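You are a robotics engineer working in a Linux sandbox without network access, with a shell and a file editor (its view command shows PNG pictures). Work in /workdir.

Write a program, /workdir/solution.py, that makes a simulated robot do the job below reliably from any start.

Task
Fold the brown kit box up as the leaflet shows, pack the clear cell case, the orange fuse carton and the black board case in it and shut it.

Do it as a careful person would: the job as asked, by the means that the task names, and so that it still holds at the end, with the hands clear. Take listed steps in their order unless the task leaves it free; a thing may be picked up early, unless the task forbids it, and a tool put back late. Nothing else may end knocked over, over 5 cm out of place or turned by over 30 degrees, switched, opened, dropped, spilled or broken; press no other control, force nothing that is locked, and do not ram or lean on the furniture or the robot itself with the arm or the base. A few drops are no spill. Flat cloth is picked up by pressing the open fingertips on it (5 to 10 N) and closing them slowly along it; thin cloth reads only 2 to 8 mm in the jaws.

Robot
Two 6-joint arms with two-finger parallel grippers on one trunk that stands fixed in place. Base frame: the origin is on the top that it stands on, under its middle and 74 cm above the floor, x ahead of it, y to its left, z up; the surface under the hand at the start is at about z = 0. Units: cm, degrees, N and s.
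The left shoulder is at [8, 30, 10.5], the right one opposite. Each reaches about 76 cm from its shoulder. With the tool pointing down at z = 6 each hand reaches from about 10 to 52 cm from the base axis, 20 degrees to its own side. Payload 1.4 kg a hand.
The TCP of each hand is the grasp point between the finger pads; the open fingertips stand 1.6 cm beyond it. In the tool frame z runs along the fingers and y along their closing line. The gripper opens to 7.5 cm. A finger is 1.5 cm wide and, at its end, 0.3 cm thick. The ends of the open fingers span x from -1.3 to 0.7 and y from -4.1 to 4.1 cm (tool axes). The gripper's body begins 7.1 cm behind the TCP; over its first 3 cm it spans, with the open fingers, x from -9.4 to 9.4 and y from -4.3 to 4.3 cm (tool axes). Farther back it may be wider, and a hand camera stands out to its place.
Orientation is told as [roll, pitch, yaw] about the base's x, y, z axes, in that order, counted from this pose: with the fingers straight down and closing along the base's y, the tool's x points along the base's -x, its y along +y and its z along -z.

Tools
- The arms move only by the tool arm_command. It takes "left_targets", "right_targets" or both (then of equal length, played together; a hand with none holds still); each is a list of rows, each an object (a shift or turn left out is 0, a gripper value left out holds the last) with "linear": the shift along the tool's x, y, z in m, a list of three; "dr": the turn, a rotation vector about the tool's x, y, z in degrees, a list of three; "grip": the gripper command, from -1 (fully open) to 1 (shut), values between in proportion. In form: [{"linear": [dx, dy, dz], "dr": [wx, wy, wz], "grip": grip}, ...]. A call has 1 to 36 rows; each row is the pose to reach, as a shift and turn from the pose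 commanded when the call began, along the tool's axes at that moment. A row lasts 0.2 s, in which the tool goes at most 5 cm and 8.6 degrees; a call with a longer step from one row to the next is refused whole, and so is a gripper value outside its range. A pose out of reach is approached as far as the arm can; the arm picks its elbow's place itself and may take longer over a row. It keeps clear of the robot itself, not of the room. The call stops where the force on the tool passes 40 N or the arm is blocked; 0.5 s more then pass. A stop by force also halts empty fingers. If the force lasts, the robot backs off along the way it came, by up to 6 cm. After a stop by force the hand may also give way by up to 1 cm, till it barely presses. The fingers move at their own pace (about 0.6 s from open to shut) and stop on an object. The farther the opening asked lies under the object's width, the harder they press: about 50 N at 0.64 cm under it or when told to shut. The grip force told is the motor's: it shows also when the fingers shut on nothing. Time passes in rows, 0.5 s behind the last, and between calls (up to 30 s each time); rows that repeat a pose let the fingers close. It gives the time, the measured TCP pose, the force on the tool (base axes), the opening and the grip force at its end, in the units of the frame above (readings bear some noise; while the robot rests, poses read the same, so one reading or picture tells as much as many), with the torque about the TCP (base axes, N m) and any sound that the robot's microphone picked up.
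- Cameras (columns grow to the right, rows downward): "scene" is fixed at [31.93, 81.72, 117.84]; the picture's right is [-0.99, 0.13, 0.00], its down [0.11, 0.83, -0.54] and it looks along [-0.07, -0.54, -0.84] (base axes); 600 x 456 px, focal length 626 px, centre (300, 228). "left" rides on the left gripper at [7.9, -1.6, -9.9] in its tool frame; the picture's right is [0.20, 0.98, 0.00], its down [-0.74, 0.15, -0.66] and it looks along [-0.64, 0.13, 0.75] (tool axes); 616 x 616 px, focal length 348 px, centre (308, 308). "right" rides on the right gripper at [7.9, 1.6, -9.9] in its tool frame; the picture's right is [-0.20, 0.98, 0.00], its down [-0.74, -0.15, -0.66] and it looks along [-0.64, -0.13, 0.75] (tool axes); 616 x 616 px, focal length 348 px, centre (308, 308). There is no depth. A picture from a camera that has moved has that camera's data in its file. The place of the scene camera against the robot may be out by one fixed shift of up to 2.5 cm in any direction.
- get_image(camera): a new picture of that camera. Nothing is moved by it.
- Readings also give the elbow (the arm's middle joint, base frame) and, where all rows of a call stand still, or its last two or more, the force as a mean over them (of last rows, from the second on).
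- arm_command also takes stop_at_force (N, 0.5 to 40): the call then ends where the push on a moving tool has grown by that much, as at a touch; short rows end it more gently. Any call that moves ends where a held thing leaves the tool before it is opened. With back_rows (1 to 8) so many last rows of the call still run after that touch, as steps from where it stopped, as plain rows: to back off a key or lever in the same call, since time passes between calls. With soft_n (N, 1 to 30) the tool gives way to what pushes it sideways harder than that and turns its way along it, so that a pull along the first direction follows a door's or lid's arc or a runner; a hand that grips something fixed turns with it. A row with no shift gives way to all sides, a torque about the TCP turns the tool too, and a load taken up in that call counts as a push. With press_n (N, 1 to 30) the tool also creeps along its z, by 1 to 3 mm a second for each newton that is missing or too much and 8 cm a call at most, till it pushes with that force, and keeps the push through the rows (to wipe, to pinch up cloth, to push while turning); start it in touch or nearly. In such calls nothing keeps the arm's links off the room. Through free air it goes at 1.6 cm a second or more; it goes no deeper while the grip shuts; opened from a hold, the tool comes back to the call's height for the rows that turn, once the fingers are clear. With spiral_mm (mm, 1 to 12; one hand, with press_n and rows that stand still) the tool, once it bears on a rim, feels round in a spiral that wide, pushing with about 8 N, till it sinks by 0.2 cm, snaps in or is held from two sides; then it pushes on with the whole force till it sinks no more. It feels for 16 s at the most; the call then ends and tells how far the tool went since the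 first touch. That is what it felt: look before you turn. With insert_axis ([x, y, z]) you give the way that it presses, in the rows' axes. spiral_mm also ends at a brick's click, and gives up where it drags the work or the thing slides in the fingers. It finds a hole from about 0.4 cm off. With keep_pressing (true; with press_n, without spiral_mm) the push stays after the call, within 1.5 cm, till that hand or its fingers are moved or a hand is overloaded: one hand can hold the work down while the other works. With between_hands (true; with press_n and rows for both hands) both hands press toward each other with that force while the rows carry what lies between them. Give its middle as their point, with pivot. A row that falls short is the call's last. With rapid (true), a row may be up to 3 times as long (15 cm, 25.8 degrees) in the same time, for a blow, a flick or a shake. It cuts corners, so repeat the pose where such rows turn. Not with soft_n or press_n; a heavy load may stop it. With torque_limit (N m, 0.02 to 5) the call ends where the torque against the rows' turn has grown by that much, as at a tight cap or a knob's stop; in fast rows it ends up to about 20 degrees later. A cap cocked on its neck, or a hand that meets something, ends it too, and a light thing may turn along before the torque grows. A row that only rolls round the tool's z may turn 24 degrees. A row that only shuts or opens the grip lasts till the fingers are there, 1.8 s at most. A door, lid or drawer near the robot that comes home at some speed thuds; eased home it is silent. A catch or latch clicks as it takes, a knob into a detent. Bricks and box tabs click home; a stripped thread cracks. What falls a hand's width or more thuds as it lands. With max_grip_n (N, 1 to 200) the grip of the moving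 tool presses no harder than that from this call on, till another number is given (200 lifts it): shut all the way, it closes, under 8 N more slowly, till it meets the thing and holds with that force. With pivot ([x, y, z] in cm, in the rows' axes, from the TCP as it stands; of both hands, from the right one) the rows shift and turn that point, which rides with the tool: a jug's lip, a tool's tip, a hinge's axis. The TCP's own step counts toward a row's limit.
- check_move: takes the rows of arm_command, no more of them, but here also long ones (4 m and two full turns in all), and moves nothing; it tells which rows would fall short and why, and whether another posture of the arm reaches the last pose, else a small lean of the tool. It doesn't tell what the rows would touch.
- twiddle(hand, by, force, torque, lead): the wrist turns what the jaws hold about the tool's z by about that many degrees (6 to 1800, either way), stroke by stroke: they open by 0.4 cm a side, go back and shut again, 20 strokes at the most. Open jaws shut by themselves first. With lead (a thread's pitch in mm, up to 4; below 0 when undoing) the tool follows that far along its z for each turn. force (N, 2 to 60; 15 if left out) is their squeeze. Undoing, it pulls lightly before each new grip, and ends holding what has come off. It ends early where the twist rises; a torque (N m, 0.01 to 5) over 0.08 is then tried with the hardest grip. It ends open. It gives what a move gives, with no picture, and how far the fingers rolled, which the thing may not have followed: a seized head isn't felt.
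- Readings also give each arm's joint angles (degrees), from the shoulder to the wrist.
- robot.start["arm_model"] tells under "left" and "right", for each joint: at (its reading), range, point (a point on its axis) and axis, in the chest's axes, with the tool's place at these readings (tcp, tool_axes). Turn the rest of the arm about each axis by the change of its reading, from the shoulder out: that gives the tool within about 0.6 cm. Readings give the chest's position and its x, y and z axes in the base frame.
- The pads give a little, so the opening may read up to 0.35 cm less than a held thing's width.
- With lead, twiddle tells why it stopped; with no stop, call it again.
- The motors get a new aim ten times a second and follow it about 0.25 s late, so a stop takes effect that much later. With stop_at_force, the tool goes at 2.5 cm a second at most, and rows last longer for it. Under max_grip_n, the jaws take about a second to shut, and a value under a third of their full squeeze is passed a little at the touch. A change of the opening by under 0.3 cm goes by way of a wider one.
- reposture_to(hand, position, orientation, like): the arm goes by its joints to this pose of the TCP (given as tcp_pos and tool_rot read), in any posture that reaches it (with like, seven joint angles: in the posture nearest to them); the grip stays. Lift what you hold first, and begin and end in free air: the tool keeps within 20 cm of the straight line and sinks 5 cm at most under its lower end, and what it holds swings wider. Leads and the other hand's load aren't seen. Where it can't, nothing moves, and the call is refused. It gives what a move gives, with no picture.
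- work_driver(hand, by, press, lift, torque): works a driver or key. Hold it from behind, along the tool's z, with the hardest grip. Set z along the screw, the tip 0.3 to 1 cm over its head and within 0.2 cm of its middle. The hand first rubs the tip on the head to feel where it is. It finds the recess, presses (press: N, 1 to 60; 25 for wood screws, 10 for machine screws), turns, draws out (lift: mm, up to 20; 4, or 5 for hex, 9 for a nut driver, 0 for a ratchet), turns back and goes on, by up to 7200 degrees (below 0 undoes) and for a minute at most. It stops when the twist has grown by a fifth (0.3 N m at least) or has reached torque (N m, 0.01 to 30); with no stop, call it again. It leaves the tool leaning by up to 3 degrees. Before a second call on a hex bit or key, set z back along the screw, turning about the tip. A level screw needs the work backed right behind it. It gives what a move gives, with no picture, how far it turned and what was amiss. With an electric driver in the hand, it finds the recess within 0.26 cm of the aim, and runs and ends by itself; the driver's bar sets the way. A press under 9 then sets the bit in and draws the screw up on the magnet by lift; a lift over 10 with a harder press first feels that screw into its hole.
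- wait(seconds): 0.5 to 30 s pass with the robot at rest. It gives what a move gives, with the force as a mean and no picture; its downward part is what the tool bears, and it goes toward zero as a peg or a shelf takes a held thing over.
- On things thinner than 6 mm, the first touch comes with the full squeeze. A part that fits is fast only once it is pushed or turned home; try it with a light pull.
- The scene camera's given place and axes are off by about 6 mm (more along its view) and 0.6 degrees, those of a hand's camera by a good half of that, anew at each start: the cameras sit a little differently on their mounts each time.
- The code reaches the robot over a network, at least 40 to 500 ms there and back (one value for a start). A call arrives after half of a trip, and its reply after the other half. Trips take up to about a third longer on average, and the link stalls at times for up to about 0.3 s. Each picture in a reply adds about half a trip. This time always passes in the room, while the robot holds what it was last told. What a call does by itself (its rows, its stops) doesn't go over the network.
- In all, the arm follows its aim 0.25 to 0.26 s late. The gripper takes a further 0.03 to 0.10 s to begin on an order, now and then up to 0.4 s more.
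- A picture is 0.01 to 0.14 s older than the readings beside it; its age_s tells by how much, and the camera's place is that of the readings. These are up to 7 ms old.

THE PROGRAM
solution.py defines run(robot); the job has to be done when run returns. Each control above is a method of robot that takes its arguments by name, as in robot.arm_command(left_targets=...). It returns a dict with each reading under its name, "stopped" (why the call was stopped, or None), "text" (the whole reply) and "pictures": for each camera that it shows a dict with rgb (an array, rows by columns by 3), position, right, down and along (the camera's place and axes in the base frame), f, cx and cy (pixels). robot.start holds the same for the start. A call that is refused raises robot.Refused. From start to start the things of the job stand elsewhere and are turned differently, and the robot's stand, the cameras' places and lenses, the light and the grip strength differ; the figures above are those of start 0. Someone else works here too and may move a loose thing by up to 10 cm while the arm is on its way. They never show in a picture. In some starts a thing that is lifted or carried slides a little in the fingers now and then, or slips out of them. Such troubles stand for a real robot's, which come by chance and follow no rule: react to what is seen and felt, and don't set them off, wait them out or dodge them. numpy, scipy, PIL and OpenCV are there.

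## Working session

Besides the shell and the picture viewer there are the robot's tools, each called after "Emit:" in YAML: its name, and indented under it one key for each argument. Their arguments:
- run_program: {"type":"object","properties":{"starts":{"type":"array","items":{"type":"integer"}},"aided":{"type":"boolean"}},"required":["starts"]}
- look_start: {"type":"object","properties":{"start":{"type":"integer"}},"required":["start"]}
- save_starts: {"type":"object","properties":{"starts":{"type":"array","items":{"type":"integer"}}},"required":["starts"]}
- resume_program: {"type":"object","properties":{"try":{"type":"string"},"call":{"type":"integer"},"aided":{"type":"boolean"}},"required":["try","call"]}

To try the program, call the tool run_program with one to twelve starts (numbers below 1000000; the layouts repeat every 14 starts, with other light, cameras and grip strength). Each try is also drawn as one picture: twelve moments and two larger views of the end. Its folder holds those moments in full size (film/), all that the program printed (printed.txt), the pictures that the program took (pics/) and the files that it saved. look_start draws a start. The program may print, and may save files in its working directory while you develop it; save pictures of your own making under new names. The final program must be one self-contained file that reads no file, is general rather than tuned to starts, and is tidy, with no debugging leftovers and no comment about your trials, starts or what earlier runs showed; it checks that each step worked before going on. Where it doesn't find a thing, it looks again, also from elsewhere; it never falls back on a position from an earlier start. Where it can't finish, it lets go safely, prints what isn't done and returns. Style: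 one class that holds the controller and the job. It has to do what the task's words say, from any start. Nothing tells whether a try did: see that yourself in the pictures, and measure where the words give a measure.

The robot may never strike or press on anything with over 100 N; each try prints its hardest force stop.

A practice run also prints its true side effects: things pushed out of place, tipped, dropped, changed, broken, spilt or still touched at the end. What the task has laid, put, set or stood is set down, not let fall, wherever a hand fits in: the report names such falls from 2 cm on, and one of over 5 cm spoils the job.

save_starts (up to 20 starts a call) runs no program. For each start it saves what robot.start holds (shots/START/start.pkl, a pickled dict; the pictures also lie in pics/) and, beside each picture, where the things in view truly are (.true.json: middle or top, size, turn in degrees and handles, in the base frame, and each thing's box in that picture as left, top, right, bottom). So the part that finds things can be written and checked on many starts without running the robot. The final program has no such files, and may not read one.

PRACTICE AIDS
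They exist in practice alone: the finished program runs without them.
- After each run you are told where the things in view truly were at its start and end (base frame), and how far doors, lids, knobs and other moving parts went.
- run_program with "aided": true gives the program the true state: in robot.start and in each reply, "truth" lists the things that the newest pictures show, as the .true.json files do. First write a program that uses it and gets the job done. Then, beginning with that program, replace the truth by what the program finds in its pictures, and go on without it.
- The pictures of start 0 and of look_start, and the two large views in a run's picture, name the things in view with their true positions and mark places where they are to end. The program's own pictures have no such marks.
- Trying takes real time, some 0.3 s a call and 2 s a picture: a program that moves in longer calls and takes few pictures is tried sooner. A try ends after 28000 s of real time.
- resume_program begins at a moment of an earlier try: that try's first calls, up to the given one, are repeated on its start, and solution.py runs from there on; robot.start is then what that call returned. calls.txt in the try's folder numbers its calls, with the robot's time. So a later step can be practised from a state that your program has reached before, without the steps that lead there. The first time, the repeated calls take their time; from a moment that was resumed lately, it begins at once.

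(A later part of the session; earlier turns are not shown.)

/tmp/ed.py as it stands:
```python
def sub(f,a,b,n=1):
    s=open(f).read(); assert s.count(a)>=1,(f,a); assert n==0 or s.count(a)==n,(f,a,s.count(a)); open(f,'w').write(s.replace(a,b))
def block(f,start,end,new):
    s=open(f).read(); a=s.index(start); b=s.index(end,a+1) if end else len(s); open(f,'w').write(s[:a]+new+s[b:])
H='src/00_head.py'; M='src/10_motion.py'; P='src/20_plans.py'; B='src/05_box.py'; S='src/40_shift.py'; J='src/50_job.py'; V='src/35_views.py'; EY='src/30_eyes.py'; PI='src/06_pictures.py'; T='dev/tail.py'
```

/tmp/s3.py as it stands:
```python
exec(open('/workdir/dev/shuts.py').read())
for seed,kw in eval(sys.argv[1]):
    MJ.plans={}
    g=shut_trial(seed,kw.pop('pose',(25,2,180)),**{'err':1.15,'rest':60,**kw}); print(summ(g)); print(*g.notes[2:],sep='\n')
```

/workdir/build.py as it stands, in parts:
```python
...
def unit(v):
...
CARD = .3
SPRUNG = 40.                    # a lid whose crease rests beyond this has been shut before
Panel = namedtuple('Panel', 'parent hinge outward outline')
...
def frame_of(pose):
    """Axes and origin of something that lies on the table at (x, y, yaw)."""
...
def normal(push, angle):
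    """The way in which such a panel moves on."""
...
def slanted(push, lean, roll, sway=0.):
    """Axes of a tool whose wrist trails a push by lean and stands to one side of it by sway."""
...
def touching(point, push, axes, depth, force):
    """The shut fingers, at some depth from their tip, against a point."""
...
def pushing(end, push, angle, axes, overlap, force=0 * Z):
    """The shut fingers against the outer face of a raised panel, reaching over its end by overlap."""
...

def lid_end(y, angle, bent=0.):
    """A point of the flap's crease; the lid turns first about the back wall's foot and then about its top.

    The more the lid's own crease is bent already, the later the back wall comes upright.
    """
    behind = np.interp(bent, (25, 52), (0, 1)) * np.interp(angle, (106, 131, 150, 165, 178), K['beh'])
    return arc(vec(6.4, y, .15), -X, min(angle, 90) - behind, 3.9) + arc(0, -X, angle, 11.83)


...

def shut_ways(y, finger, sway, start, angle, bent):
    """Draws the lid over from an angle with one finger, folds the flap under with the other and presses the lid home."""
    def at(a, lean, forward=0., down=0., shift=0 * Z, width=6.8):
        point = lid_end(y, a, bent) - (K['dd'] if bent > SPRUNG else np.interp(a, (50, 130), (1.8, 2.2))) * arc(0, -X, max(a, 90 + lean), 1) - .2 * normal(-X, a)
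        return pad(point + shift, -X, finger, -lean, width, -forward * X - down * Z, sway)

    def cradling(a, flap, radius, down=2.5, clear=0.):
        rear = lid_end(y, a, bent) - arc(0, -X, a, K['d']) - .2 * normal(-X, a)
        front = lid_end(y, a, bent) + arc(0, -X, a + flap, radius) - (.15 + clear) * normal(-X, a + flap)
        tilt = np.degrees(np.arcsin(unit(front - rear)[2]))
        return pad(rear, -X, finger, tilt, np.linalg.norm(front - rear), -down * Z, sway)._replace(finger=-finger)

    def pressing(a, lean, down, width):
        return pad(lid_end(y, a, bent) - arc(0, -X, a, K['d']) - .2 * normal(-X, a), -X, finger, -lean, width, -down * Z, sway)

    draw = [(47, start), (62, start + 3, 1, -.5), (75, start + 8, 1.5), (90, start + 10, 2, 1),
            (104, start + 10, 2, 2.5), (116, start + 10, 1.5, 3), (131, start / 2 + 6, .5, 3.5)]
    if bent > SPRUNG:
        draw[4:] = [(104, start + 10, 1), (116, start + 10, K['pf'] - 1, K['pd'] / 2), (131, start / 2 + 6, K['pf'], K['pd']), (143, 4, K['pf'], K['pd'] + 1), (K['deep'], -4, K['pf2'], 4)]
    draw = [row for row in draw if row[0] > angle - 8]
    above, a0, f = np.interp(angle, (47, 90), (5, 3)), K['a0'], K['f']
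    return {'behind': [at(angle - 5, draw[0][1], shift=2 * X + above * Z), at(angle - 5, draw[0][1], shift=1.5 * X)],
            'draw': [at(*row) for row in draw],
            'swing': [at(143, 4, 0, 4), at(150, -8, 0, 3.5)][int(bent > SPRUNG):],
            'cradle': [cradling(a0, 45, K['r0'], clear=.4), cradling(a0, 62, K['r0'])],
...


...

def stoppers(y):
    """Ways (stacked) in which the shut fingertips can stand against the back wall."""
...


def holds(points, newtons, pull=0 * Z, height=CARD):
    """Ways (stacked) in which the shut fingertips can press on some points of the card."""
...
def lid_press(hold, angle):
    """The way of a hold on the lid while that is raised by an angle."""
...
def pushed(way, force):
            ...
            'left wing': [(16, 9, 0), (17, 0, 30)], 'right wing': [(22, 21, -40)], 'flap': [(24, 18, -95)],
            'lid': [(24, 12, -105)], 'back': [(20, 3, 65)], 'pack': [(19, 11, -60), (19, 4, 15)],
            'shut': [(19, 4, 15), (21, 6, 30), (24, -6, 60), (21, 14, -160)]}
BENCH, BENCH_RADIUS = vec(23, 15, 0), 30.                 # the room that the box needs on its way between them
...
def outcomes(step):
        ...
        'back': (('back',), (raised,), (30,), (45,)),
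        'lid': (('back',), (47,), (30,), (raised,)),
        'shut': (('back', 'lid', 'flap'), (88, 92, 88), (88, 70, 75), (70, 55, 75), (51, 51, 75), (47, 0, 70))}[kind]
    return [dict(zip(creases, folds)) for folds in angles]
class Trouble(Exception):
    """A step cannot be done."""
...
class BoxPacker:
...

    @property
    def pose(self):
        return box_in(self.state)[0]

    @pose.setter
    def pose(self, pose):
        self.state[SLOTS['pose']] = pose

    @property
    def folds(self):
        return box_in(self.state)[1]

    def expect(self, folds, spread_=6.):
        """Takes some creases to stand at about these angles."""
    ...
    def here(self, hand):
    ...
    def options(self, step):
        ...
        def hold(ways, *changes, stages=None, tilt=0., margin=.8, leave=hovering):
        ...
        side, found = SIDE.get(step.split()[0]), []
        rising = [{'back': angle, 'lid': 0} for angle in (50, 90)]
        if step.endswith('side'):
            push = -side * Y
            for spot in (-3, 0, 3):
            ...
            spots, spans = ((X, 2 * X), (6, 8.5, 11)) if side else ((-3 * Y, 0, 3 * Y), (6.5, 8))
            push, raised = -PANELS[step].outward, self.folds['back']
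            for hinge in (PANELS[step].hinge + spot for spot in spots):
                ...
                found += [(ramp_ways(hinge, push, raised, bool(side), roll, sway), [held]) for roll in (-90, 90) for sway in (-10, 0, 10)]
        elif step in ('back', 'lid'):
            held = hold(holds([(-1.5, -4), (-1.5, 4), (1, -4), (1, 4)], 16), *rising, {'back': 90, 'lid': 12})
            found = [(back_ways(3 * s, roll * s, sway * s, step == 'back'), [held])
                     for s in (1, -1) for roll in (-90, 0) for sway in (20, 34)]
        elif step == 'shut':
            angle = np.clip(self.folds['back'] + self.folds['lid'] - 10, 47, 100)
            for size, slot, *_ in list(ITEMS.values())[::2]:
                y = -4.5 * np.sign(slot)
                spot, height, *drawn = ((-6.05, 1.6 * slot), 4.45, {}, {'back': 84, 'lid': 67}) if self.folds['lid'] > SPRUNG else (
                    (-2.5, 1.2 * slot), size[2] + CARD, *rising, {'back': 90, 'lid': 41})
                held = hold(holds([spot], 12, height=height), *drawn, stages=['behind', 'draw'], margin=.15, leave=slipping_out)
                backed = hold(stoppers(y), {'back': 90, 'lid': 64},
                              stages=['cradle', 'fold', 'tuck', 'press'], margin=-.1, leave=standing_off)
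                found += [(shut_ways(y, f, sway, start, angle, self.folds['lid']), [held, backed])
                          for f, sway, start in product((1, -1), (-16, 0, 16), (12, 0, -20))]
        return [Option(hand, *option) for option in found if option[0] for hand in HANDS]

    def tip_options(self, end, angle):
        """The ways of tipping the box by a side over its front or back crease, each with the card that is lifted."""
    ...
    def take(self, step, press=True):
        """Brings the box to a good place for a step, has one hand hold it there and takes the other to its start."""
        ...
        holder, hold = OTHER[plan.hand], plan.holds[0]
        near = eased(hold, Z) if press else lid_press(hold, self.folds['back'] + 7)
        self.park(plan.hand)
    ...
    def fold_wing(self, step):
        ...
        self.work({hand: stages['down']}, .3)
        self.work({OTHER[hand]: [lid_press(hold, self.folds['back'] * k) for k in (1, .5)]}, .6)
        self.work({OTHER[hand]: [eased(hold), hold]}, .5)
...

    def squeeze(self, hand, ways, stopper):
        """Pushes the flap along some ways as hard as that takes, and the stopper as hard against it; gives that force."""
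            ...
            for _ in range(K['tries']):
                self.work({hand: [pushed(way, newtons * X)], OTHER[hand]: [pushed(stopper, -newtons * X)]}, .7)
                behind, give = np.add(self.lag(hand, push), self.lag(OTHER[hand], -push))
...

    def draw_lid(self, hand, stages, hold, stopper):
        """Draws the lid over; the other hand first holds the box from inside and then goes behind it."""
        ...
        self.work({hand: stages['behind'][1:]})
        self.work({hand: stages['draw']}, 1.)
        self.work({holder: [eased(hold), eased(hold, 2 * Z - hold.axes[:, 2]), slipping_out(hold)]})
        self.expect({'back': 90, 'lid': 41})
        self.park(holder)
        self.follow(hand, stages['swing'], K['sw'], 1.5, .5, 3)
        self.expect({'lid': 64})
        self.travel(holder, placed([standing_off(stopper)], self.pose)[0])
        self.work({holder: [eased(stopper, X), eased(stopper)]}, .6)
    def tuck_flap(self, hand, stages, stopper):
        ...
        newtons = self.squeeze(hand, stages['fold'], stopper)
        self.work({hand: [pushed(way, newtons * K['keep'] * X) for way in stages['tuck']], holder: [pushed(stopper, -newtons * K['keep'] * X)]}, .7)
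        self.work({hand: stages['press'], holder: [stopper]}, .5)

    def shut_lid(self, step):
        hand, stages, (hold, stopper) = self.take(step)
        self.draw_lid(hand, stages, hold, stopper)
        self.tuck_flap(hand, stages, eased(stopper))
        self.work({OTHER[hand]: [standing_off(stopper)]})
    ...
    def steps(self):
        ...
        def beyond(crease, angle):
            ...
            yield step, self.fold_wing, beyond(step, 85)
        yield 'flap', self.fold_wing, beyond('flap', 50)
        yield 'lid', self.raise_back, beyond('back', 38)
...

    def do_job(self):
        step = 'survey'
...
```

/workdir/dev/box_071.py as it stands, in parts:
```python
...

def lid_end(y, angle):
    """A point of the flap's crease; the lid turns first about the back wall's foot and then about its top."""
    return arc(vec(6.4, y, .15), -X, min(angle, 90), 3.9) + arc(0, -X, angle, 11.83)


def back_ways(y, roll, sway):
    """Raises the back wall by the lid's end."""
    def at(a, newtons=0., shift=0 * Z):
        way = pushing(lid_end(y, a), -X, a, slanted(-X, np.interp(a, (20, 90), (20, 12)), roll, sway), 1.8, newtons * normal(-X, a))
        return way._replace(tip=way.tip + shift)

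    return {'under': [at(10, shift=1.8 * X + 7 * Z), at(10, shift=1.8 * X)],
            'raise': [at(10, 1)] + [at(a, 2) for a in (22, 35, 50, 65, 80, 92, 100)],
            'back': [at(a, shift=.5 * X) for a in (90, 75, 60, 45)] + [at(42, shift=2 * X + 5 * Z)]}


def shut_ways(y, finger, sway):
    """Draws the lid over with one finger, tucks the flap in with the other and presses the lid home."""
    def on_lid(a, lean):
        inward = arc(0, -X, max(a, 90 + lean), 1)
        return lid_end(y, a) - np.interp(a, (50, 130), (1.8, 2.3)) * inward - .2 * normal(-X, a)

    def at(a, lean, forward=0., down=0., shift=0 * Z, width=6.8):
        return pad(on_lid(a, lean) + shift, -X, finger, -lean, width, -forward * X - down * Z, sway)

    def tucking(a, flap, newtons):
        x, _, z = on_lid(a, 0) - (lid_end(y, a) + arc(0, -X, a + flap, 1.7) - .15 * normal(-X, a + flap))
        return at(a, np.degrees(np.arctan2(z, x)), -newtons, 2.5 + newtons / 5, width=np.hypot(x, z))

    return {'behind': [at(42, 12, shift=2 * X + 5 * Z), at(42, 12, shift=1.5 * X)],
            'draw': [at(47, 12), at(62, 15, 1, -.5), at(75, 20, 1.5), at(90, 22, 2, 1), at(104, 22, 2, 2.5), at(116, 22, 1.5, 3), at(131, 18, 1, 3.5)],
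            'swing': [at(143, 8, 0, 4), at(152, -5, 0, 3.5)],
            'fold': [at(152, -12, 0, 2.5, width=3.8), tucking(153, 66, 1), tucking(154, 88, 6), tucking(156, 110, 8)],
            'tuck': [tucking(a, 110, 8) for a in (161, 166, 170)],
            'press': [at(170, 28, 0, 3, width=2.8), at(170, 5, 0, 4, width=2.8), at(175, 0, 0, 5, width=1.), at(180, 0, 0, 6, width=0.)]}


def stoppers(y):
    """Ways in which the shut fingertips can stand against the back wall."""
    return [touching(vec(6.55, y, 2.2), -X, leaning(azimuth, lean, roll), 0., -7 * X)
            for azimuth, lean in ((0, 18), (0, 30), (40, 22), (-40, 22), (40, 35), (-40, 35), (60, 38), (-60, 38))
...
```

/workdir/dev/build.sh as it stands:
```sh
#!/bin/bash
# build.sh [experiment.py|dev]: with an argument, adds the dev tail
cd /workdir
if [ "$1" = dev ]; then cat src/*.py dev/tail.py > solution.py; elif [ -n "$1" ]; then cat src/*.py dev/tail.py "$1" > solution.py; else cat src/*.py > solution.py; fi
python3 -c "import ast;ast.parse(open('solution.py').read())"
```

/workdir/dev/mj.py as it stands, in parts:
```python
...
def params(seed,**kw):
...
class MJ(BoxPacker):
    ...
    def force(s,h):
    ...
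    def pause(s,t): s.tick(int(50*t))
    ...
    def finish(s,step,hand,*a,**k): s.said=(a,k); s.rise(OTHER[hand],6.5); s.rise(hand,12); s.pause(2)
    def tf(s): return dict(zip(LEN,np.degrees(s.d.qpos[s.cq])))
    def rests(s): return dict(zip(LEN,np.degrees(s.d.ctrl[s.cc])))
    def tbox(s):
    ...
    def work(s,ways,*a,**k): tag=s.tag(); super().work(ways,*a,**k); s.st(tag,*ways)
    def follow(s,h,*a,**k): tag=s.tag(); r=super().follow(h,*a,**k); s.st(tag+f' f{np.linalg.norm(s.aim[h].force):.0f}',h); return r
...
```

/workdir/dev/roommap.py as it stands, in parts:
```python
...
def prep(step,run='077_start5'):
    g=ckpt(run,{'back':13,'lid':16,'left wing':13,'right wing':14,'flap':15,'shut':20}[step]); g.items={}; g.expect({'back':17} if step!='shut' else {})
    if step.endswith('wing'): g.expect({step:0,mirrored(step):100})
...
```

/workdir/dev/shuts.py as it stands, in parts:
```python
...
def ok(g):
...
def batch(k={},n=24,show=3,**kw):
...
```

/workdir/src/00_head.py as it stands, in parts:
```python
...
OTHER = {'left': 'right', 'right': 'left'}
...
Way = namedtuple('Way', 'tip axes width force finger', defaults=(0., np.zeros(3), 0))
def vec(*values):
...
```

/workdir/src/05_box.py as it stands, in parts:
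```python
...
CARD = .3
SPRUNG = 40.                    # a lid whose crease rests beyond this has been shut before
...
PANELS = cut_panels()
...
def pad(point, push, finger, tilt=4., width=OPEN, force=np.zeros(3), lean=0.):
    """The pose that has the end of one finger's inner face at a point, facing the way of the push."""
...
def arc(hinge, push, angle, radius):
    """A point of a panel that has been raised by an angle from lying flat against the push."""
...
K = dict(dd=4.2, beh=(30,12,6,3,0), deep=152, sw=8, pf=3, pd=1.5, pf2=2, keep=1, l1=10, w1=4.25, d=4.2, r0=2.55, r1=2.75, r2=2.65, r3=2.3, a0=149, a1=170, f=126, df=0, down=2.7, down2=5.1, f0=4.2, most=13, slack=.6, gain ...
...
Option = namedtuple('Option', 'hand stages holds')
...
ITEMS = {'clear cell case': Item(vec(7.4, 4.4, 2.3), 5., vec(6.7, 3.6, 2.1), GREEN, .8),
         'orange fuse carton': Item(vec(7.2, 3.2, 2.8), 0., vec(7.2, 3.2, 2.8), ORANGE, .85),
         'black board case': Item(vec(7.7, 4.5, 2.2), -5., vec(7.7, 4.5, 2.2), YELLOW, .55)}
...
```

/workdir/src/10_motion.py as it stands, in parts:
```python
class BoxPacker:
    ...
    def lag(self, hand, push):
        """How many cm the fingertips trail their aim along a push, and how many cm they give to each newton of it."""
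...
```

```bash
cd /workdir; export OMP_NUM_THREADS=1; cat > /tmp/e1.py <<'E'
exec(open('/tmp/ed.py').read())
block(B,'def lid_end','def stoppers','''def lid_end(y, angle):
    """A point of the flap's crease; the lid turns first about the back wall's foot and then about its top."""
    return arc(vec(6.4, y, .15), -X, min(angle, 90), 3.9) + arc(0, -X, angle, 11.83)


def back_ways(y, roll, sway, first):
    """Raises the back wall by the lid's end. The first time it is laid back, for the wings to be folded on the table."""
    def at(a, newtons=0., shift=0 * Z):
        axes = slanted(-X, np.interp(a, (20, 90), (20, 12)), roll, sway)
        way = pushing(lid_end(y, a) + arc(0, -X, a, 3.02 * first), -X, a, axes, 1.8, newtons * normal(-X, a))
        return way._replace(tip=way.tip + shift)

    def on_top(a):
        return at(45)._replace(tip=arc(vec(6.4, y, CARD), -X, a, 16.8), force=-normal(-X, a))

    stages = {'under': [at(10, shift=1.8 * X + 7 * Z), at(10, shift=1.8 * X)],
              'raise': [at(10, 1)] + [at(a, 2) for a in (22, 35, 50, 65, 80, 92, 100)],
              'back': [at(a, shift=.5 * X) for a in (90, 75, 60, 45)] + [at(42, shift=2 * X + 5 * Z)]}
    return {**stages, 'lay': [on_top(a) for a in (55, 38, 20, 4)], 'off': [on_top(30)]} if first else stages


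def reopen_ways(y, roll, sway):
    """Lays a lid that has sprung up back on the table and bends its flap out, which takes the set out of their creases."""
    axes = slanted(-X, 0, roll, sway)

    def inside(a, clear=.2, newtons=1.5, shift=0 * Z):
        point = arc(vec(6.4, y, .15), -X, max(a - 54, 0), 3.9) + arc(0, -X, a, 9.8) + clear * normal(-X, a)
        return Way(point + shift, axes, 0., -newtons * normal(-X, a))

    def on_flap(a, newtons):
        return touching(arc(vec(22.13, y, .15), -X, a, 2.1) + .15 * normal(-X, a), X, axes, 0., -newtons * normal(-X, a))

    return {'front': [inside(110, 5.5, 0, 7 * Z), inside(110, 5.5, 0)],
            'open': [inside(100, 3), inside(80, 1.8), inside(60, .8), inside(40), inside(20), inside(6)],
            'unbend': [on_flap(80, 0), on_flap(65, 3), on_flap(50, 6)],
            'over': [inside(10, 1, 0), inside(35, 4, 0), inside(35, 4, 0, 2 * Z + 6 * X)]}


def shut_ways(y, finger, sway, start, angle):
    """Draws the lid over from an angle with one finger, folds the flap under with the other and presses the lid home."""
    def at(a, lean, forward=0., down=0., shift=0 * Z):
        point = lid_end(y, a) - np.interp(a, (50, 130), (1.8, 2.2)) * arc(0, -X, max(a, 90 + lean), 1) - .2 * normal(-X, a)
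        return pad(point + shift, -X, finger, -lean, 6.8, -forward * X - down * Z, sway)

    def on_lid(a):
        return lid_end(y, a) - arc(0, -X, a, 4.2) - .2 * normal(-X, a)

    def cradling(a, flap, radius, down=2.5, clear=0.):
        span = lid_end(y, a) + arc(0, -X, a + flap, radius) - (.15 + clear) * normal(-X, a + flap) - on_lid(a)
        tilt = np.degrees(np.arcsin(unit(span)[2]))
        return pad(on_lid(a), -X, finger, tilt, np.linalg.norm(span), -down * Z, sway)._replace(finger=-finger)

    def pressing(a, lean, down, width):
        return pad(on_lid(a), -X, finger, -lean, width, -down * Z, sway)

    draw = [(47, start), (62, start + 3, 1, -.5), (75, start + 8, 1.5), (90, start + 10, 2, 1),
            (104, start + 10, 2, 2.5), (116, start + 10, 1.5, 3), (131, start / 2 + 6, .5, 3.5)]
    draw = [row for row in draw if row[0] > angle - 8]
    above = np.interp(angle, (47, 90), (5, 3))
    return {'behind': [at(angle - 5, draw[0][1], shift=2 * X + above * Z), at(angle - 5, draw[0][1], shift=1.5 * X)],
            'draw': [at(*row) for row in draw],
            'swing': [at(143, 4, 0, 4), at(150, -8, 0, 3.5)],
            'cradle': [cradling(149, 45, 2.55, clear=.4), cradling(149, 62, 2.55)],
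            'fold': [cradling(150, 82, 2.75, 2.7), cradling(151, 102, 2.65, 2.7), cradling(153, 126, 2.3, 2.7)],
            'tuck': [cradling(a, 126, 2.3, 5.1) for a in (161, 170)],
            'press': [pressing(171, 10, 5, 4.25), pressing(175, -2, 6, 5.2), pressing(178, -8, 7, 5.4), pressing(181, -10, 9, 5.4)]}


''')
sub(B,"SPRUNG = 40.                    # a lid whose crease rests beyond this has been shut before","SPRUNG = 38.                    # a lid whose own crease rests beyond this sets its wings down on the back ears")
block(P,"        elif step in ('back', 'lid'):","        return [Option(hand, *option)",'''        elif step in ('back', 'lid'):
            held = hold(holds([(-1.5, -4), (-1.5, 4), (1, -4), (1, 4)], 16), *rising, {'back': 90, 'lid': 12})
            found = [(back_ways(3 * s, roll * s, sway * s, step == 'back'), [held])
                     for s, roll, sway in product((1, -1), (-90, 0), (20, 34))]
        elif step == 'reopen':
            for s, pressed in on_things.items():
                held = hold(pressed, {}, {'back': 80, 'lid': 30})
                found += [({**reopen_ways(*way), **back_ways(*way, False)}, [held])
                          for way in product([4.5 * s], (-90 * s, 0), (10 * s, 24 * s))]
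        elif step == 'shut':
            angle = np.clip(self.folds['back'] + self.folds['lid'] - 10, 47, 90)
            for s, pressed in on_things.items():
                held = hold(pressed, *rising, {'back': 90, 'lid': 41}, stages=['behind', 'draw'], margin=.15, leave=slipping_out)
                backed = hold(stoppers(4.5 * s), {'back': 90, 'lid': 64},
                              stages=['cradle', 'fold', 'tuck', 'press'], margin=-.1, leave=standing_off)
                found += [(shut_ways(4.5 * s, f, sway, start, angle), [held, backed])
                          for f, sway, start in product((1, -1), (-16, 0, 16), (12, 0, -20))]
''')
sub(P,"""for angle in (50, 90)]
""","""for angle in (50, 90)]
        on_things = {-np.sign(slot): holds([(-2.5, 1.2 * slot)], 12, height=size[2] + CARD) for size, slot, *_ in ITEMS.values() if slot}
""")
sub(B,"'lid': [(24, 12, -105)], ","'lid': [(24, 12, -105)], 'reopen': [(24, 12, -105)], ")
sub(B,"'shut': [(19, 4, 15), (21, 6, 30), (24, -6, 60), (21, 14, -160)]}","'shut': [(25, 2, 180), (21, 13, -162)]}")
sub(B,"""        'shut': (('back', 'lid', 'flap')""","""        'reopen': (('back', 'lid', 'flap'), (43, 18, 60), (30, 25, 60), (13, 18, 60), (52, 52, 60)),
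        'shut': (('back', 'lid', 'flap')""")
sub(J,"stages['swing'], K['sw'],","stages['swing'], 8,")
block(J,"    def squeeze","    def draw_lid",'''    def reopen_lid(self, step):
        """Makes a lid that has sprung open fit to be shut once more."""
        hand, stages, _ = self.take(step)
        self.work({hand: stages['front'][1:]})
        self.work({hand: stages['open']}, 1.2)
        self.follow(hand, stages['unbend'], 14, .6, .5, 3)
        self.pause(5)
        self.work({hand: stages['over'] + stages['under']})
        self.work({hand: stages['raise']}, 1.2)
        self.pause(5)
        self.work({hand: stages['back']}, 1.5)
        self.finish(step, hand)

    def squeeze(self, hand, ways, stopper):
        """Pushes the flap along some ways as hard as that takes, and the stopper as hard against it; gives that force."""
        push, newtons = frame_of(self.pose)[0] @ X, 4.2
        for way in ways:
            for _ in range(3):
                self.work({hand: [pushed(way, newtons * X)], OTHER[hand]: [pushed(stopper, -newtons * X)]}, .7)
                behind, give = np.add(self.lag(hand, push), self.lag(OTHER[hand], -push))
                behind += .6 + (self.here(hand).width - way.width) / 2
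                newtons = np.clip(newtons + 1.3 * behind / give, 0, 13)
                if behind < .3:
                    break
        return newtons

''')
sub(J,"newtons * K['keep'] * X","newtons * X",2)
sub(J,"""    def shut_lid(self, step):
""","""    def shut_lid(self, step):
        if self.folds['lid'] > SPRUNG or self.folds['back'] + self.folds['lid'] < 38:
            return self.reopen_lid('reopen')
""")
E
python /tmp/e1.py; cat >> dev/mj.py <<'E'
REAL={'yield':19,'c':1.2,'back c':1}
def reopen_trial(seed,pose,start=(52,54),rest=60,**kw):
    r=np.random.default_rng(seed+999); P=params(seed,packed=1,**{**REAL,'yield':r.uniform(16,24),'mu':r.uniform(.55,1.3),'flap c':r.uniform(.5,1),**kw})
    g=MJ(P,vec(*pose),{'back':start[0],'lid':start[1],'flap':65,'left wing':100,'right wing':100},{'flap':rest,'left wing':96+7*P['u'][1],'right wing':96+7*P['u'][2]})
    g.reopen_lid('reopen'); return g
E
sed -i "s/{'back':13,'lid':16,/{'reopen':20,'back':13,'lid':16,/; s/g.expect({'back':17} if step!='shut' else {})/g.expect({'back':52,'lid':54} if step=='reopen' else {'back':17} if step!='shut' else {})/" dev/roommap.py; python dev/roommap.py reopen
```

```text
reopen 5598 poses; worker ok 775 ; full ok share 0.55 → 426
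(16,-9,-180:1.2) (18,-3,-180:1.0) (16,3,-180:1.2) (16,9,-160:0.9) (24,3,-70:1.5) (26,3,-70:1.5) (30,9,-70:1.2) (24,3,-60:1.6) (22,6,-60:1.6) (22,9,-60:1.6) (20,12,-60:1.6) (22,6,-50:0.9) (20,9,-50:1.2) (18,9,-50:0.9) (24,9,-50:1.5) (18,0,-40:1.1) (22,12,-40:1.6) (14,0,10:1.0) (16,-6,20:1.3) (16,-3,20:1.3) (16,6,20:1.3) (20,-6,30:1.5) (18,0,30:1.3) (16,0,30:1.3) (24,0,30:1.5) (14,6,30:1.3) (18,6,30:1.3) (16,9,30:1.3) (22,-15,40:1.6) (24,-12,40:1.5) (18,-9,40:1.6) (28,-9,40:1.4) (22,-9,40:1.6) (26,-6,40:1.5) (20,-3,40:1.6) (20,0,40:1.6) (16,3,40:1.3) (18,3,40:1.6) (14,6,40:1.3) (16,9,40:1.6) (26,9,40:1.5) (16,12,40:1.5) (30,-12,50:1.5) (34,-9,50:1.4) (26,-9,50:1.7) (22,-9,50:1.6) (20,-6,50:1.3) (30,-6,50:1.7) (22,-6,50:1.7) (24,-6,50:1.7) (18,-3,50:1.3) (18,0,50:1.3) (22,6,50:1.6) (30,6,50:1.5) (26,6,50:1.5) (20,9,50:1.6) (30,9,50:1.5) (28,9,50:1.5) (30,12,50:1.5) (32,12,50:1.2) (26,12,50:1.5) (20,15,50:1.3) (26,15,50:1.2) (18,-12,60:1.5) (20,-6,60:1.7) (18,-6,60:0.8) (24,-3,60:1.7) (26,0,60:1.7) (22,6,60:1.4) (24,6,60:1.7) (22,12,60:1.7) (32,12,60:1.5) (24,15,60:1.7) (34,15,60:1.5) (26,18,60:1.5) (24,18,60:1.4) (30,6,70:1.6) (24,9,70:1.0) (34,15,70:1.7) (32,15,70:1.6) (32,18,70:1.6) (26,21,70:1.6) (26,18,80:1.8) (28,18,80:1.8) (26,24,80:1.5) (28,24,80:1.8) (24,24,90:1.2) (26,27,90:1.2)
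5.865703821182251
```

```bash
cd /workdir; grep -n "reopen" src/*.py dev/*.py | cut -c1-160; grep -n "K\[" src/*.py | head
```

```text
src/05_box.py:333:def reopen_ways(y, roll, sway):
src/05_box.py:438:            'lid': [(24, 12, -105)], 'reopen': [(24, 12, -105)], 'back': [(20, 3, 65)], 'pack': [(19, 11, -60), (19, 4, 15)],
src/05_box.py:462:        'reopen': (('back', 'lid', 'flap'), (43, 18, 60), (30, 25, 60), (13, 18, 60), (52, 52, 60)),
src/20_plans.py:163:        elif step == 'reopen':
src/20_plans.py:166:                found += [({**reopen_ways(*way), **back_ways(*way, False)}, [held])
src/50_job.py:148:    def reopen_lid(self, step):
src/50_job.py:197:            return self.reopen_lid('reopen')
dev/mj.py:123:def reopen_trial(seed,pose,start=(52,54),rest=60,**kw):
dev/mj.py:126:    g.reopen_lid('reopen'); return g
dev/roommap.py:4:    g=ckpt(run,{'reopen':20,'back':13,'lid':16,'left wing':13,'right wing':14,'flap':15,'shut':20}[step]); g.items={}; g.expect({'back':52,'lid
src/10_motion.py:313:            return min(gaps(balls(hand, q, OPEN)[2:], BULK[2:], needed, np.full(len(needed), 5.)), self.room(hand, q, OPEN), 3)
src/20_plans.py:42:                    scores = np.minimum(scores, gaps(holder[k, good, 2:], BULK[2:], arm[min(k, 1), row, 2:], BULK[2:]) - .5)
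```

```bash
cd /workdir; export OMP_NUM_THREADS=1; sed -i "s/'reopen': \[(24, 12, -105)\]/'reopen': [(24, 3, 55)]/" src/05_box.py; cat > /tmp/s7.py <<'E'
exec(open('/workdir/dev/shuts.py').read())
g=reopen_trial(1,(24,3,55),rest=86); print(*g.notes,sep='\n'); print({k:round(v) for k,v in g.rests().items()})
def tr(a):
    g=reopen_trial(a[0],(24,3,55),rest=a[1],err=1.15); r=g.rests(); return f"{a} {r['back']:.0f} {r['lid']:.0f} {r['flap']:.0f} hard{g.hardest:.0f} {g.tbox()}"
with mp.Pool(2) as p: print(*p.map(tr,[(s,r) for s in range(5) for r in (25,62,88)]),sep='\n')
E
python /tmp/s7.py | cut -c1-200
```

```text
t2 take r [-2.5 -6. 3.6] e[0. -0. 0.1] F[0. 0. 0.] w0.0 | back=52 lid=54 flap=86 box[-0. -0.1 -0.1]
t4 take r [-2.8 -6. 2.6] e[-0.3 0. 0.1] F[-3. -1. 15.] w-0.0 | back=52 lid=54 flap=86 box[-0. -0.1 -0.1]
t5 take l [0.1 4.5 17.7] e[0. 0. -0.] F[0. 0. 0.] w-0.0 | back=52 lid=54 flap=86 box[-0. -0.1 -0.1]
t7 front l [-0.2 4.4 11.1] e[-0.2 -0.1 0.4] F[-1. 1. 2.] w0.0 | back=50 lid=60 flap=96 box[-0. -0.1 -0.1]
t12 open l [20.1 4.5 1.5] e[0. -0. 0.1] F[-0. -0. 2.] w-0.0 | back=-0 lid=0 flap=85 box[-0. -0.1 -0.1]
t21 unbend f10 l [23.9 4.1 1.5] e[0.9 -0.4 -0.4] F[-6. -1. 3.] w-0.0 | back=0 lid=-0 flap=41 box[0.5 -0.3 -1.6]
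t31 over+under l [23.8 4.1 0.9] e[0. -0. 0.1] F[0. 0. 0.] w0.0 | back=11 lid=12 flap=49 box[0.5 -0.3 -1.5]
t37 raise l [5.6 4.6 13.5] e[0.1 0.1 -0.3] F[2. -0. -1.] w0.0 | back=76 lid=30 flap=49 box[0.5 -0.3 -1.6]
t46 back l [20.3 4.2 13.7] e[-0. 0. 0.] F[0. 0. 0.] w-0.0 | back=41 lid=18 flap=49 box[0.5 -0.3 -1.6]
{'back': 42, 'lid': 18, 'flap': 49, 'left wing': 97, 'right wing': 99, 'left back ear': 90, 'right back ear': 90}
(0, 25) 38 22 26 hard21 [-0.3 -0.2 -0.3]
(0, 62) 39 21 36 hard21 [-0.2 -0.2 -0.3]
(0, 88) 13 12 33 hard22 [-0.  -0.3 -1.1]
(1, 25) 39 20 29 hard21 [-0.  -0.2 -0.3]
(1, 62) 43 19 57 hard21 [ 0.9 -0.4 -2.8]
(1, 88) 42 18 43 hard21 [ 0.5 -0.3 -1.7]
(2, 25) 13 13 25 hard20 [-0.1 -0.1 -0.6]
(2, 62) 13 13 26 hard20 [-0.  -0.1 -0.8]
(2, 88) 13 13 31 hard19 [ 0.1 -0.1 -1.2]
(3, 25) 13 13 25 hard21 [-0.1 -0.  -0.5]
(3, 62) 42 18 56 hard21 [ 0.  -0.1 -1. ]
(3, 88) 42 18 56 hard20 [ 0.1 -0.1 -1. ]
(4, 25) 13 14 25 hard21 [ 0.2 -0.1  0.4]
(4, 62) 43 16 54 hard21 [ 0.2 -0.2  0.1]
(4, 88) 43 16 54 hard21 [ 0.2 -0.1  0.2]
```

```bash
cd /workdir; export OMP_NUM_THREADS=1; cat > /tmp/e1.py <<'E'
exec(open('/tmp/ed.py').read())
sub(B,"[inside(110, 5.5, 0, 7 * Z), inside(110, 5.5, 0)]","[inside(110, 6.2, 0, 7 * Z), inside(110, 6.2, 0)]")
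sub(B,"""[on_flap(80, 0), on_flap(65, 3), on_flap(50, 6)],
            'over': [inside(10, 1, 0), inside(35, 4, 0), inside(35, 4, 0, 2 * Z + 6 * X)]}""","""[on_flap(a, newtons) for a, newtons in ((80, 0), (60, 5), (35, 7), (8, 7))],
            'off': [inside(10, 1, 0, 2 * X), inside(35, 4, 0)]}""")
sub(B,"(43, 18, 60), (30, 25, 60), (13, 18, 60), (52, 52, 60)),","(13, 13, 22), (13, 13, 55), (13, 13, 85), (30, 35, 60), (52, 52, 60), (88, 92, 88)),")
sub(B,"'lid': (('back',), (47,), (30,), (raised,)),","'lid': (('back', 'lid'), (47, 0), (41, 19), (30, 8), (raised, 6)),")
block(J,"        self.follow(hand, stages['unbend']","        self.finish(step, hand)","""        self.follow(hand, stages['unbend'], 13, .7, .5, 2)
        self.pause(6)
        self.work({hand: stages['off']}, 1.5)
""")
sub(J,"""        if self.folds['lid'] > SPRUNG or self.folds['back'] + self.folds['lid'] < 38:
            return self.reopen_lid('reopen')
""","")
block(J,"        yield 'flap', self.fold_wing","    def do_job",'''        lid_steps = [('flap', self.fold_wing, beyond('flap', 50)), ('lid', self.raise_back, lambda: self.lid_angle > 38)]
        yield from lid_steps
        for name in ITEMS:
            yield name, self.pack, lambda: name in self.packed
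        for attempt in range(4):
            if attempt:
                yield 'reopen', self.reopen_lid, lambda: not 45 < self.lid_angle < SHUT
                yield from lid_steps
            yield 'shut', self.shut_lid, beyond('lid', SPRUNG)
            if self.lid_angle > SHUT:
                return
        raise Trouble('the lid keeps springing open')

''')
sub(J,"lid_press(hold, self.folds['back'] + 7)","lid_press(hold, self.raised + 7)")
sub(J,"lid_press(hold, self.folds['back'] * k)","lid_press(hold, self.raised * k)")
sub(P,"-PANELS[step].outward, self.folds['back']","-PANELS[step].outward, self.raised")
sub(P,"np.clip(self.folds['back'] + self.folds['lid'] - 10, 47, 100)" if "47, 100)" in open(P).read() else "np.clip(self.folds['back'] + self.folds['lid'] - 10, 47, 90)","np.clip(self.lid_angle - 10, 47, 90)")
block(P,"        elif step in ('back', 'lid'):","        elif step == 'shut':",'''        elif step in ('back', 'lid'):
            for s in (1, -1):
                held = hold(on_things[s] if self.packed else holds([(-1.5, -4 * s), (1, -4 * s), (-1.5, 4 * s), (1, 4 * s)], 16),
                            *rising, {'back': 90, 'lid': 12})
                found += [(back_ways(3 * s, roll * s, sway * s, step == 'back'), [held]) for roll in (-90, 0) for sway in (20, 34)]
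        elif step == 'reopen':
            for s, pressed in on_things.items():
                held = hold(pressed, {})
                found += [(reopen_ways(4.5 * s, roll * s, sway * s), [held]) for roll in (-90, 0) for sway in (10, 24)]
''')
sub(B,"SPRUNG = 38.  ","SHUT = 172.                     # a lid that has come round this far is shut\nSPRUNG = 38.  ")
sub(M,"""    def expect(self, folds""","""    @property
    def lid_angle(self):
        return self.folds['back'] + self.folds['lid']

    @property
    def raised(self):
        \"\"\"How far the lid's end stands off the table, as an angle about the back wall's foot.\"\"\"
        return self.folds['back'] + .75 * self.folds['lid']

    def expect(self, folds""")
E
python /tmp/e1.py; cat > /tmp/s7.py <<'E'
exec(open('/workdir/dev/shuts.py').read())
def tr(a):
    g=reopen_trial(a[0],(24,3,55),rest=a[1],err=1.15); r=g.rests(); o=f"{a} {r['back']:.0f} {r['lid']:.0f} {r['flap']:.0f} hard{g.hardest:.0f} {g.tbox()}"
    for step,pose in (('flap',(24,18,-95)),('lid',(24,12,-105)),('shut',(25,2,180))):
        if step=='flap' and r['flap']>50: continue
        f={k:r[k] for k in ('back','lid','flap','left wing','right wing')}
        P=g.P; g=MJ(P,vec(*pose),f,f); g.packed=[1]; MJ.plans={}
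        {'flap':g.fold_wing,'lid':g.raise_back,'shut':g.shut_lid}[step](step); r=g.rests(); F=g.tf(); o+=f" | {step} {F['back']:.0f} {F['lid']:.0f} {r['flap']:.0f} h{g.hardest:.0f}"
    return o+f' {ok(g)}'
with mp.Pool(2) as p: print(*p.map(tr,[(s,r) for s in range(4) for r in (25,62,88)]),sep='\n')
E
python /tmp/s7.py | cut -c1-200
```

```text
(0, 25) 13 13 21 hard20 [-0.3 -0.2 -0.2] | flap 11 12 62 h31 | lid 38 21 62 h13 | shut 88 95 62 h16 True
(0, 62) 13 12 14 hard24 [ 0.1 -0.8 -2.7] | flap 11 11 62 h31 | lid 38 21 62 h13 | shut 88 95 62 h16 True
(0, 88) 13 12 13 hard20 [-0.1 -0.3 -0.5] | flap 11 11 62 h31 | lid 38 21 62 h13 | shut 88 95 62 h16 True
(1, 25) 13 13 18 hard19 [-0.  -0.2 -0.4] | flap 11 12 62 h31 | lid 39 19 62 h14 | shut 88 95 63 h12 True
(1, 62) 13 13 13 hard19 [ 0.2 -0.3 -1. ] | flap 11 12 62 h26 | lid 40 19 62 h14 | shut 88 95 63 h12 True
(1, 88) 13 13 13 hard19 [ 0.3 -0.3 -1.1] | flap 11 12 62 h31 | lid 40 19 62 h14 | shut 88 95 63 h12 True
(2, 25) 13 13 15 hard18 [-0.1 -0.1 -0.6] | flap 11 12 66 h27 | lid 39 20 66 h14 | shut 88 95 66 h11 True
(2, 62) 13 13 13 hard28 [ 0.1 -0.3 -1.6] | flap 11 12 66 h28 | lid 39 20 66 h14 | shut 88 95 66 h11 True
(2, 88) 13 13 13 hard20 [ 0.1 -0.1 -1. ] | flap 11 12 66 h28 | lid 39 20 66 h14 | shut 88 95 66 h11 True
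(3, 25) 13 13 19 hard19 [-0.1 -0.1 -0.7] | flap 11 12 61 h26 | lid 39 19 61 h13 | shut 64 57 61 h25 False
(3, 62) 13 12 13 hard19 [ 0.  -0.1 -0.7] | flap 11 11 61 h26 | lid 40 19 61 h13 | shut 64 58 61 h25 False
(3, 88) 13 12 13 hard19 [ 0.1 -0.1 -0.9] | flap 11 11 61 h26 | lid 40 19 61 h13 | shut 64 57 61 h25 False
```

```bash
cd /workdir; export OMP_NUM_THREADS=1; cat > /tmp/s8.py <<'E'
exec(open('/workdir/dev/shuts.py').read())
for kw in (dict(pose=(25,2,180)),dict(pose=(21,13,-162)),dict(pose=(25,2,180),start=(39,20))):
    batch(n=24,**kw,**REAL)
E
python /tmp/s8.py | cut -c1-220
```

```text
{} {'pose': (25, 2, 180), 'yield': 19, 'c': 1.2, 'back c': 1} left room 1.0 y-4.5 z[ 0.   0.3 -1. ] f-1 in 24/24 rest>76: 0 maxf [ 98.3 114.  122.  136. ] hard 27
{} {'pose': (21, 13, -162), 'yield': 19, 'c': 1.2, 'back c': 1} left room -0.3 y-4.5 z[ 0.   0.3 -1. ] f-1 in 23/24 rest>76: 0 maxf [103.5 115.  119.7 121. ] hard 40
    6 BAD mu1.03 y19 fc0.97 r0 64 [65, 65, 76, 83, 114, 112, 93] rest 66 end 87 90 95 hard40 box[-3.3 -1.7 -0.4]
{} {'pose': (25, 2, 180), 'start': (39, 20), 'yield': 19, 'c': 1.2, 'back c': 1} left room 1.0 y-4.5 z[ 0.   0.3 -1. ] f-1 in 18/24 rest>76: 0 maxf [ 98.6 109.5 121.7 137. ] hard 50
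    4 BAD mu1.05 y19 fc0.63 r0 62 [62, 62, 64, 86, 111, 64, 58] rest 64 end 43 56 64 hard36 box[ -7.5  -0.4 -11.1]
    9 BAD mu1.29 y19 fc0.91 r0 63 [63, 63, 68, 90, 114, 65, 65] rest 65 end 34 54 65 hard39 box[ -8.9   1.4 -20.5]
    15 BAD mu1.29 y19 fc0.79 r0 59 [59, 59, 59, 79, 100, 60, 49] rest 60 end 49 45 60 hard50 box[ -7.8  -0.1 -13. ]
```

```bash
cd /workdir; export OMP_NUM_THREADS=1; python /tmp/s3.py "[(4,dict(start=(39,20),**REAL)),(15,dict(start=(39,20),**REAL))]" | cut -c1-190 | grep -v "squeeze\|tuck\|press"
```

```text
BAD mu1.05 y19 fc0.63 r0 60 [60, 60, 62, 84, 109, 62, 56] rest 62 end 43 57 62 hard36 box[ -7.5  -0.5 -10.5]
t6 take l [16.5 -4.5 14. ] e[0. 0. 0.] F[0. 0. 0.] w6.8 | back=38 lid=19 flap=60 box[-0.2 0. 0.4]
t8 behind l [16. -4.5 9.1] e[-0. -0. -0.] F[0. 0. 0.] w6.8 | back=38 lid=19 flap=60 box[-0.2 0. 0.4]
t14 draw l [-2.8 -4.5 11.1] e[0.4 -0. 0. ] F[1. 0. 3.] w6.8 | back=66 lid=64 flap=60 box[-0.2 0. 0.4]
t17 draw_lid r [-6.6 7. 7.2] e[0. -0. 0.1] F[0. 0. 0.] w0.0 | back=66 lid=64 flap=60 box[-0.2 0. 0.4]
t34 swing f8 l [-4.2 -4.5 11.4] e[1. -0. 1.9] F[2. -2. 20.] w6.8 | back=74 lid=63 flap=60 box[-0.2 0. 0.4]
t37 draw_lid r [8.1 -4.9 3.7] e[0.9 -0.3 1.8] F[10. 7. 13.] w-0.0 | back=76 lid=62 flap=60 box[-0.2 -0. 0.4]
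t40 cradle l [-3.5 -4.3 11.5] e[-0.5 0.2 2.9] F[1. -3. 18.] w6.0 r [7.8 -4.9 3.8] e[0.7 -0.3 1.9] F[11. 6. 14.] w-0.0 | back=75 lid=62 flap=60 box[-0.3 -0. 0. ]
t51 shut_lid r [8.1 -4.6 4.9] e[-0. 0. -0.2] F[0. 0. 0.] w-0.0 | back=27 lid=92 flap=57 box[-1.2 -0.4 -1. ]
BAD mu1.29 y19 fc0.79 r0 60 [60, 60, 60, 80, 101, 60, 49] rest 60 end 49 45 60 hard50 box[ -8.   -0.1 -12.9]
t5 take l [16.5 -4.5 14. ] e[0. 0. 0.] F[0. 0. 0.] w6.8 | back=38 lid=19 flap=60 box[0.1 -0. 0.2]
t7 behind l [16. -4.5 9.1] e[0. -0. -0.] F[0. 0. 0.] w6.8 | back=38 lid=19 flap=60 box[0.1 -0. 0.2]
t12 draw l [-2.8 -4.5 11.1] e[0.3 0. -0. ] F[1. 0. 3.] w6.8 | back=69 lid=63 flap=60 box[0.1 -0. 0.2]
t15 draw_lid r [-6.6 7.1 7.2] e[0. 0. 0.] F[0. 0. 0.] w0.0 | back=69 lid=63 flap=60 box[0.1 -0. 0.2]
t28 swing f8 l [-4.1 -4.5 11.4] e[1.2 0. 1.9] F[3. -2. 20.] w6.8 | back=76 lid=62 flap=60 box[0.1 -0. 0.2]
t31 draw_lid r [7.5 -4.7 2. ] e[0.3 -0.1 0.1] F[1. 0. 1.] w-0.0 | back=76 lid=62 flap=60 box[0.1 -0. 0.2]
t33 cradle l [-3.3 -4.3 11.6] e[-0.3 0.2 3. ] F[2. -3. 19.] w6.0 r [7.4 -4.7 2. ] e[0.2 -0.1 0.1] F[3. 1. 2.] w-0.0 | back=76 lid=62 flap=60 box[0.1 -0. 0.2]
t42 shut_lid r [8.2 -4.6 5. ] e[0. 0. -0.1] F[0. 0. 0.] w-0.0 | back=56 lid=71 flap=50 box[-0.2 0. 0.7]
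```

```bash
cd /workdir; export OMP_NUM_THREADS=1; cat > /tmp/e1.py <<'E'
exec(open('/tmp/ed.py').read())
sub(B,"def shut_ways(y, finger, sway, start, angle):","def shut_ways(y, finger, sway, start, angle, bent):")
sub(B,"""(62, start + 3, 1, -.5), (75, start + 8, 1.5), (90, start + 10, 2, 1),
            (104, start + 10, 2, 2.5), (116, start + 10, 1.5, 3), (131""","""(62, start + 3, 1, -.5), (75, start + 8, 1.5, -lift), (90, start + 10, 2, 1 - lift),
            (104, start + 10, 2, 2.5 - lift), (116, start + 10, 1.5, 3 - lift), (131""")
sub(B,"    draw = [(47, start)","    lift = np.clip(bent / 8, 0, K['l'])           # a lid that is bent already would bend on and leave the back wall leaning\n    draw = [(47, start)")
sub(B,"def stoppers","K = dict(l=2.5)\n\n\ndef stoppers")
sub(P,"sway, start, angle)","sway, start, angle, self.folds['lid'])")
E
python /tmp/e1.py; cat > /tmp/s8.py <<'E'
exec(open('/workdir/dev/shuts.py').read())
for l in (1.5,2.5):
    batch(dict(l=l),n=24,pose=(25,2,180),start=(39,20),**REAL)
batch(dict(l=2.5),n=16,pose=(25,2,180),start=(50,32),**REAL)
E
python /tmp/s8.py | cut -c1-220
```

```text
{'l': 1.5} {'pose': (25, 2, 180), 'start': (39, 20), 'yield': 19, 'c': 1.2, 'back c': 1} left room 1.0 y-4.5 z[ 0.   0.3 -1. ] f-1 in 15/24 rest>76: 0 maxf [ 98.6 106.5 121.4 137. ] hard 50
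    0 BAD mu1.11 y19 fc0.59 r0 56 [56, 56, 57, 79, 102, 58, 48] rest 58 end 49 46 58 hard45 box[ -8.    0.1 -11. ]
    4 BAD mu1.05 y19 fc0.63 r0 62 [62, 62, 66, 87, 110, 64, 61] rest 63 end 16 70 64 hard37 box[-10.5   0.4 -12.4]
    6 BAD mu1.03 y19 fc0.97 r0 64 [65, 65, 74, 80, 80, 80, 108, 108, 92] rest 65 end 87 89 92 hard29 box[-2.7 -2.1 -3.4]
{'l': 2.5} {'pose': (25, 2, 180), 'start': (39, 20), 'yield': 19, 'c': 1.2, 'back c': 1} left room 1.0 y-4.5 z[ 0.   0.3 -1. ] f-1 in 13/24 rest>76: 0 maxf [ 98.9 106.  118.1 137. ] hard 51
    0 BAD mu1.11 y19 fc0.59 r0 56 [56, 56, 60, 80, 102, 58, 49] rest 58 end 49 46 58 hard47 box[ -8.1   0.1 -10.6]
    2 BAD mu1.19 y19 fc0.51 r0 59 [59, 59, 61, 81, 102, 60, 49] rest 60 end 49 45 60 hard49 box[ -8.5  -0.  -12.1]
    4 BAD mu1.05 y19 fc0.63 r0 62 [62, 62, 66, 87, 108, 63, 65] rest 63 end 21 67 63 hard29 box[-10.1   0.4 -13.1]
{'l': 2.5} {'pose': (25, 2, 180), 'start': (50, 32), 'yield': 19, 'c': 1.2, 'back c': 1} left room 1.0 y-4.5 z[ 0.1  0.3 -1. ] f-1 in 4/16 rest>76: 0 maxf [ 99. 107. 115. 119.] hard 50
    0 BAD mu1.11 y19 fc0.59 r0 56 [56, 56, 57, 77, 98, 57, 38] rest 50 end 54 44 50 hard47 box[ -7.5  -0.1 -10.2]
    1 BAD mu0.70 y19 fc0.80 r0 63 [63, 63, 73, 90, 109, 64, 75] rest 64 end 52 47 64 hard33 box[ -7.4  -0.2 -14.7]
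    2 BAD mu1.19 y19 fc0.51 r0 59 [59, 59, 61, 80, 101, 60, 45] rest 58 end 54 44 58 hard50 box[ -7.6  -0.5 -11.6]
```

```bash
cd /workdir; export OMP_NUM_THREADS=1; cat > /tmp/e1.py <<'E'
exec(open('/tmp/ed.py').read())
sub(B,"""(75, start + 8, 1.5, -lift), (90, start + 10, 2, 1 - lift),
            (104, start + 10, 2, 2.5 - lift), (116, start + 10, 1.5, 3 - lift), (131""","""(75, start + 8, 1.5), (90, start + 10, 2, 1),
            (104, start + 10, 2, 2.5), (116, start + 10, 1.5, 3), (131""")
sub(B,"    lift = np.clip(bent / 8, 0, K['l'])           # a lid that is bent already would bend on and leave the back wall leaning\n","")
sub(B,"        point = lid_end(y, a) - np.interp(a, (50, 130), (1.8, 2.2)) * arc(","        overlap = np.interp(a, (50, 90, 130), (1.8, 2, 2.2) + np.clip(bent / 20, 0, 1) * vec(K['l'], K['l'], 0))\n        point = lid_end(y, a) - overlap * arc(")
E
python /tmp/e1.py; cat > /tmp/s8.py <<'E'
exec(open('/workdir/dev/shuts.py').read())
for l in (.7,1.3):
    batch(dict(l=l),n=24,pose=(25,2,180),start=(39,20),**REAL)
batch(dict(l=1.3),n=16,pose=(25,2,180),start=(50,32),**REAL)
E
python /tmp/s8.py | cut -c1-220
```

```text
{'l': 0.7} {'pose': (25, 2, 180), 'start': (39, 20), 'yield': 19, 'c': 1.2, 'back c': 1} left room 1.0 y-4.5 z[ 0.   0.3 -1. ] f-1 in 23/24 rest>76: 0 maxf [ 98.  114.5 122.  136. ] hard 30
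    6 BAD mu1.03 y19 fc0.97 r0 64 [65, 65, 75, 81, 81, 81, 109, 108, 92] rest 65 end 87 89 92 hard30 box[-2.7 -2.1 -3.4]
{'l': 1.3} {'pose': (25, 2, 180), 'start': (39, 20), 'yield': 19, 'c': 1.2, 'back c': 1} left room 1.0 y-4.5 z[ 0.   0.3 -1. ] f-1 in 24/24 rest>76: 0 maxf [ 99.6 115.  122.7 135. ] hard 30
{'l': 1.3} {'pose': (25, 2, 180), 'start': (50, 32), 'yield': 19, 'c': 1.2, 'back c': 1} left room 1.0 y-4.5 z[ 0.1  0.3 -1. ] f-1 in 15/16 rest>76: 0 maxf [104.  115.5 121.5 124. ] hard 30
    6 BAD mu1.03 y19 fc0.97 r0 64 [65, 65, 76, 86, 115, 114, 91] rest 67 end 87 89 92 hard30 box[-2.7 -2.1 -3.2]
```

```bash
cd /workdir; export OMP_NUM_THREADS=1; cat > /tmp/e1.py <<'E'
exec(open('/tmp/ed.py').read())
sub(B,"K = dict(l=2.5)\n\n\n","")
sub(B,"np.clip(bent / 20, 0, 1) * vec(K['l'], K['l'], 0))","np.clip(bent / 15, 0, 1.3) * vec(1, 1, 0))")
sub(B,'''presses the lid home."""
    def at(a, lean, forward''','''presses the lid home.

    A lid whose crease is bent already is taken lower down, so that the finger pulls the back wall upright by it.
    """
    def at(a, lean, forward''')
sub(J,"""        self.work({hand: stages['draw']}, 1.)
""","""        self.work({hand: stages['draw']}, 1.)
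        if self.lag(hand, frame_of(self.pose)[0] @ -X)[0] > 2.2:
            raise Trouble('the lid does not come over')
""")
sub(J,"""        self.expect({'lid': 64})
""","""        if self.lag(hand, -Z)[0] > 1.3:
            raise Trouble('the lid is stuck')
        self.expect({'lid': 64})
""")
E
python /tmp/e1.py; grep -n "K\[" src/*.py; bash dev/build.sh dev; cat dev/dryall.sh; (bash dev/dryall.sh 5 9 2>&1 | tail -30)
```

```text
src/10_motion.py:322:            return min(gaps(balls(hand, q, OPEN)[2:], BULK[2:], needed, np.full(len(needed), 5.)), self.room(hand, q, OPEN), 3)
src/20_plans.py:42:                    scores = np.minimum(scores, gaps(holder[k, good, 2:], BULK[2:], arm[min(k, 1), row, 2:], BULK[2:]) - .5)
#!/bin/bash
cd /workdir; cp solution.py /tmp/dry_sol.py
printf '%s\n' "$@" | xargs -P 2 -I{} sh -c 'timeout 500 python3 dev/sim.py {} /tmp/dry_sol.py > /tmp/dry/out{}.txt 2>&1'
for k in "$@"; do echo "== $k: $(tail -1 /tmp/dry/$k/log.txt | cut -c1-60) | $(tr '\n' ';' < /tmp/dry/out$k.txt | cut -c1-600)"; grep -h "HIT" /tmp/dry/$k/log.txt | cut -c1-90 | head -4; done
== 5: #832 t1438 END cpu65 pics145  | The box is folded, packed and shut.;
== 9: #800 t1383 END cpu75 pics140  | The box is folded, packed and shut.;
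```

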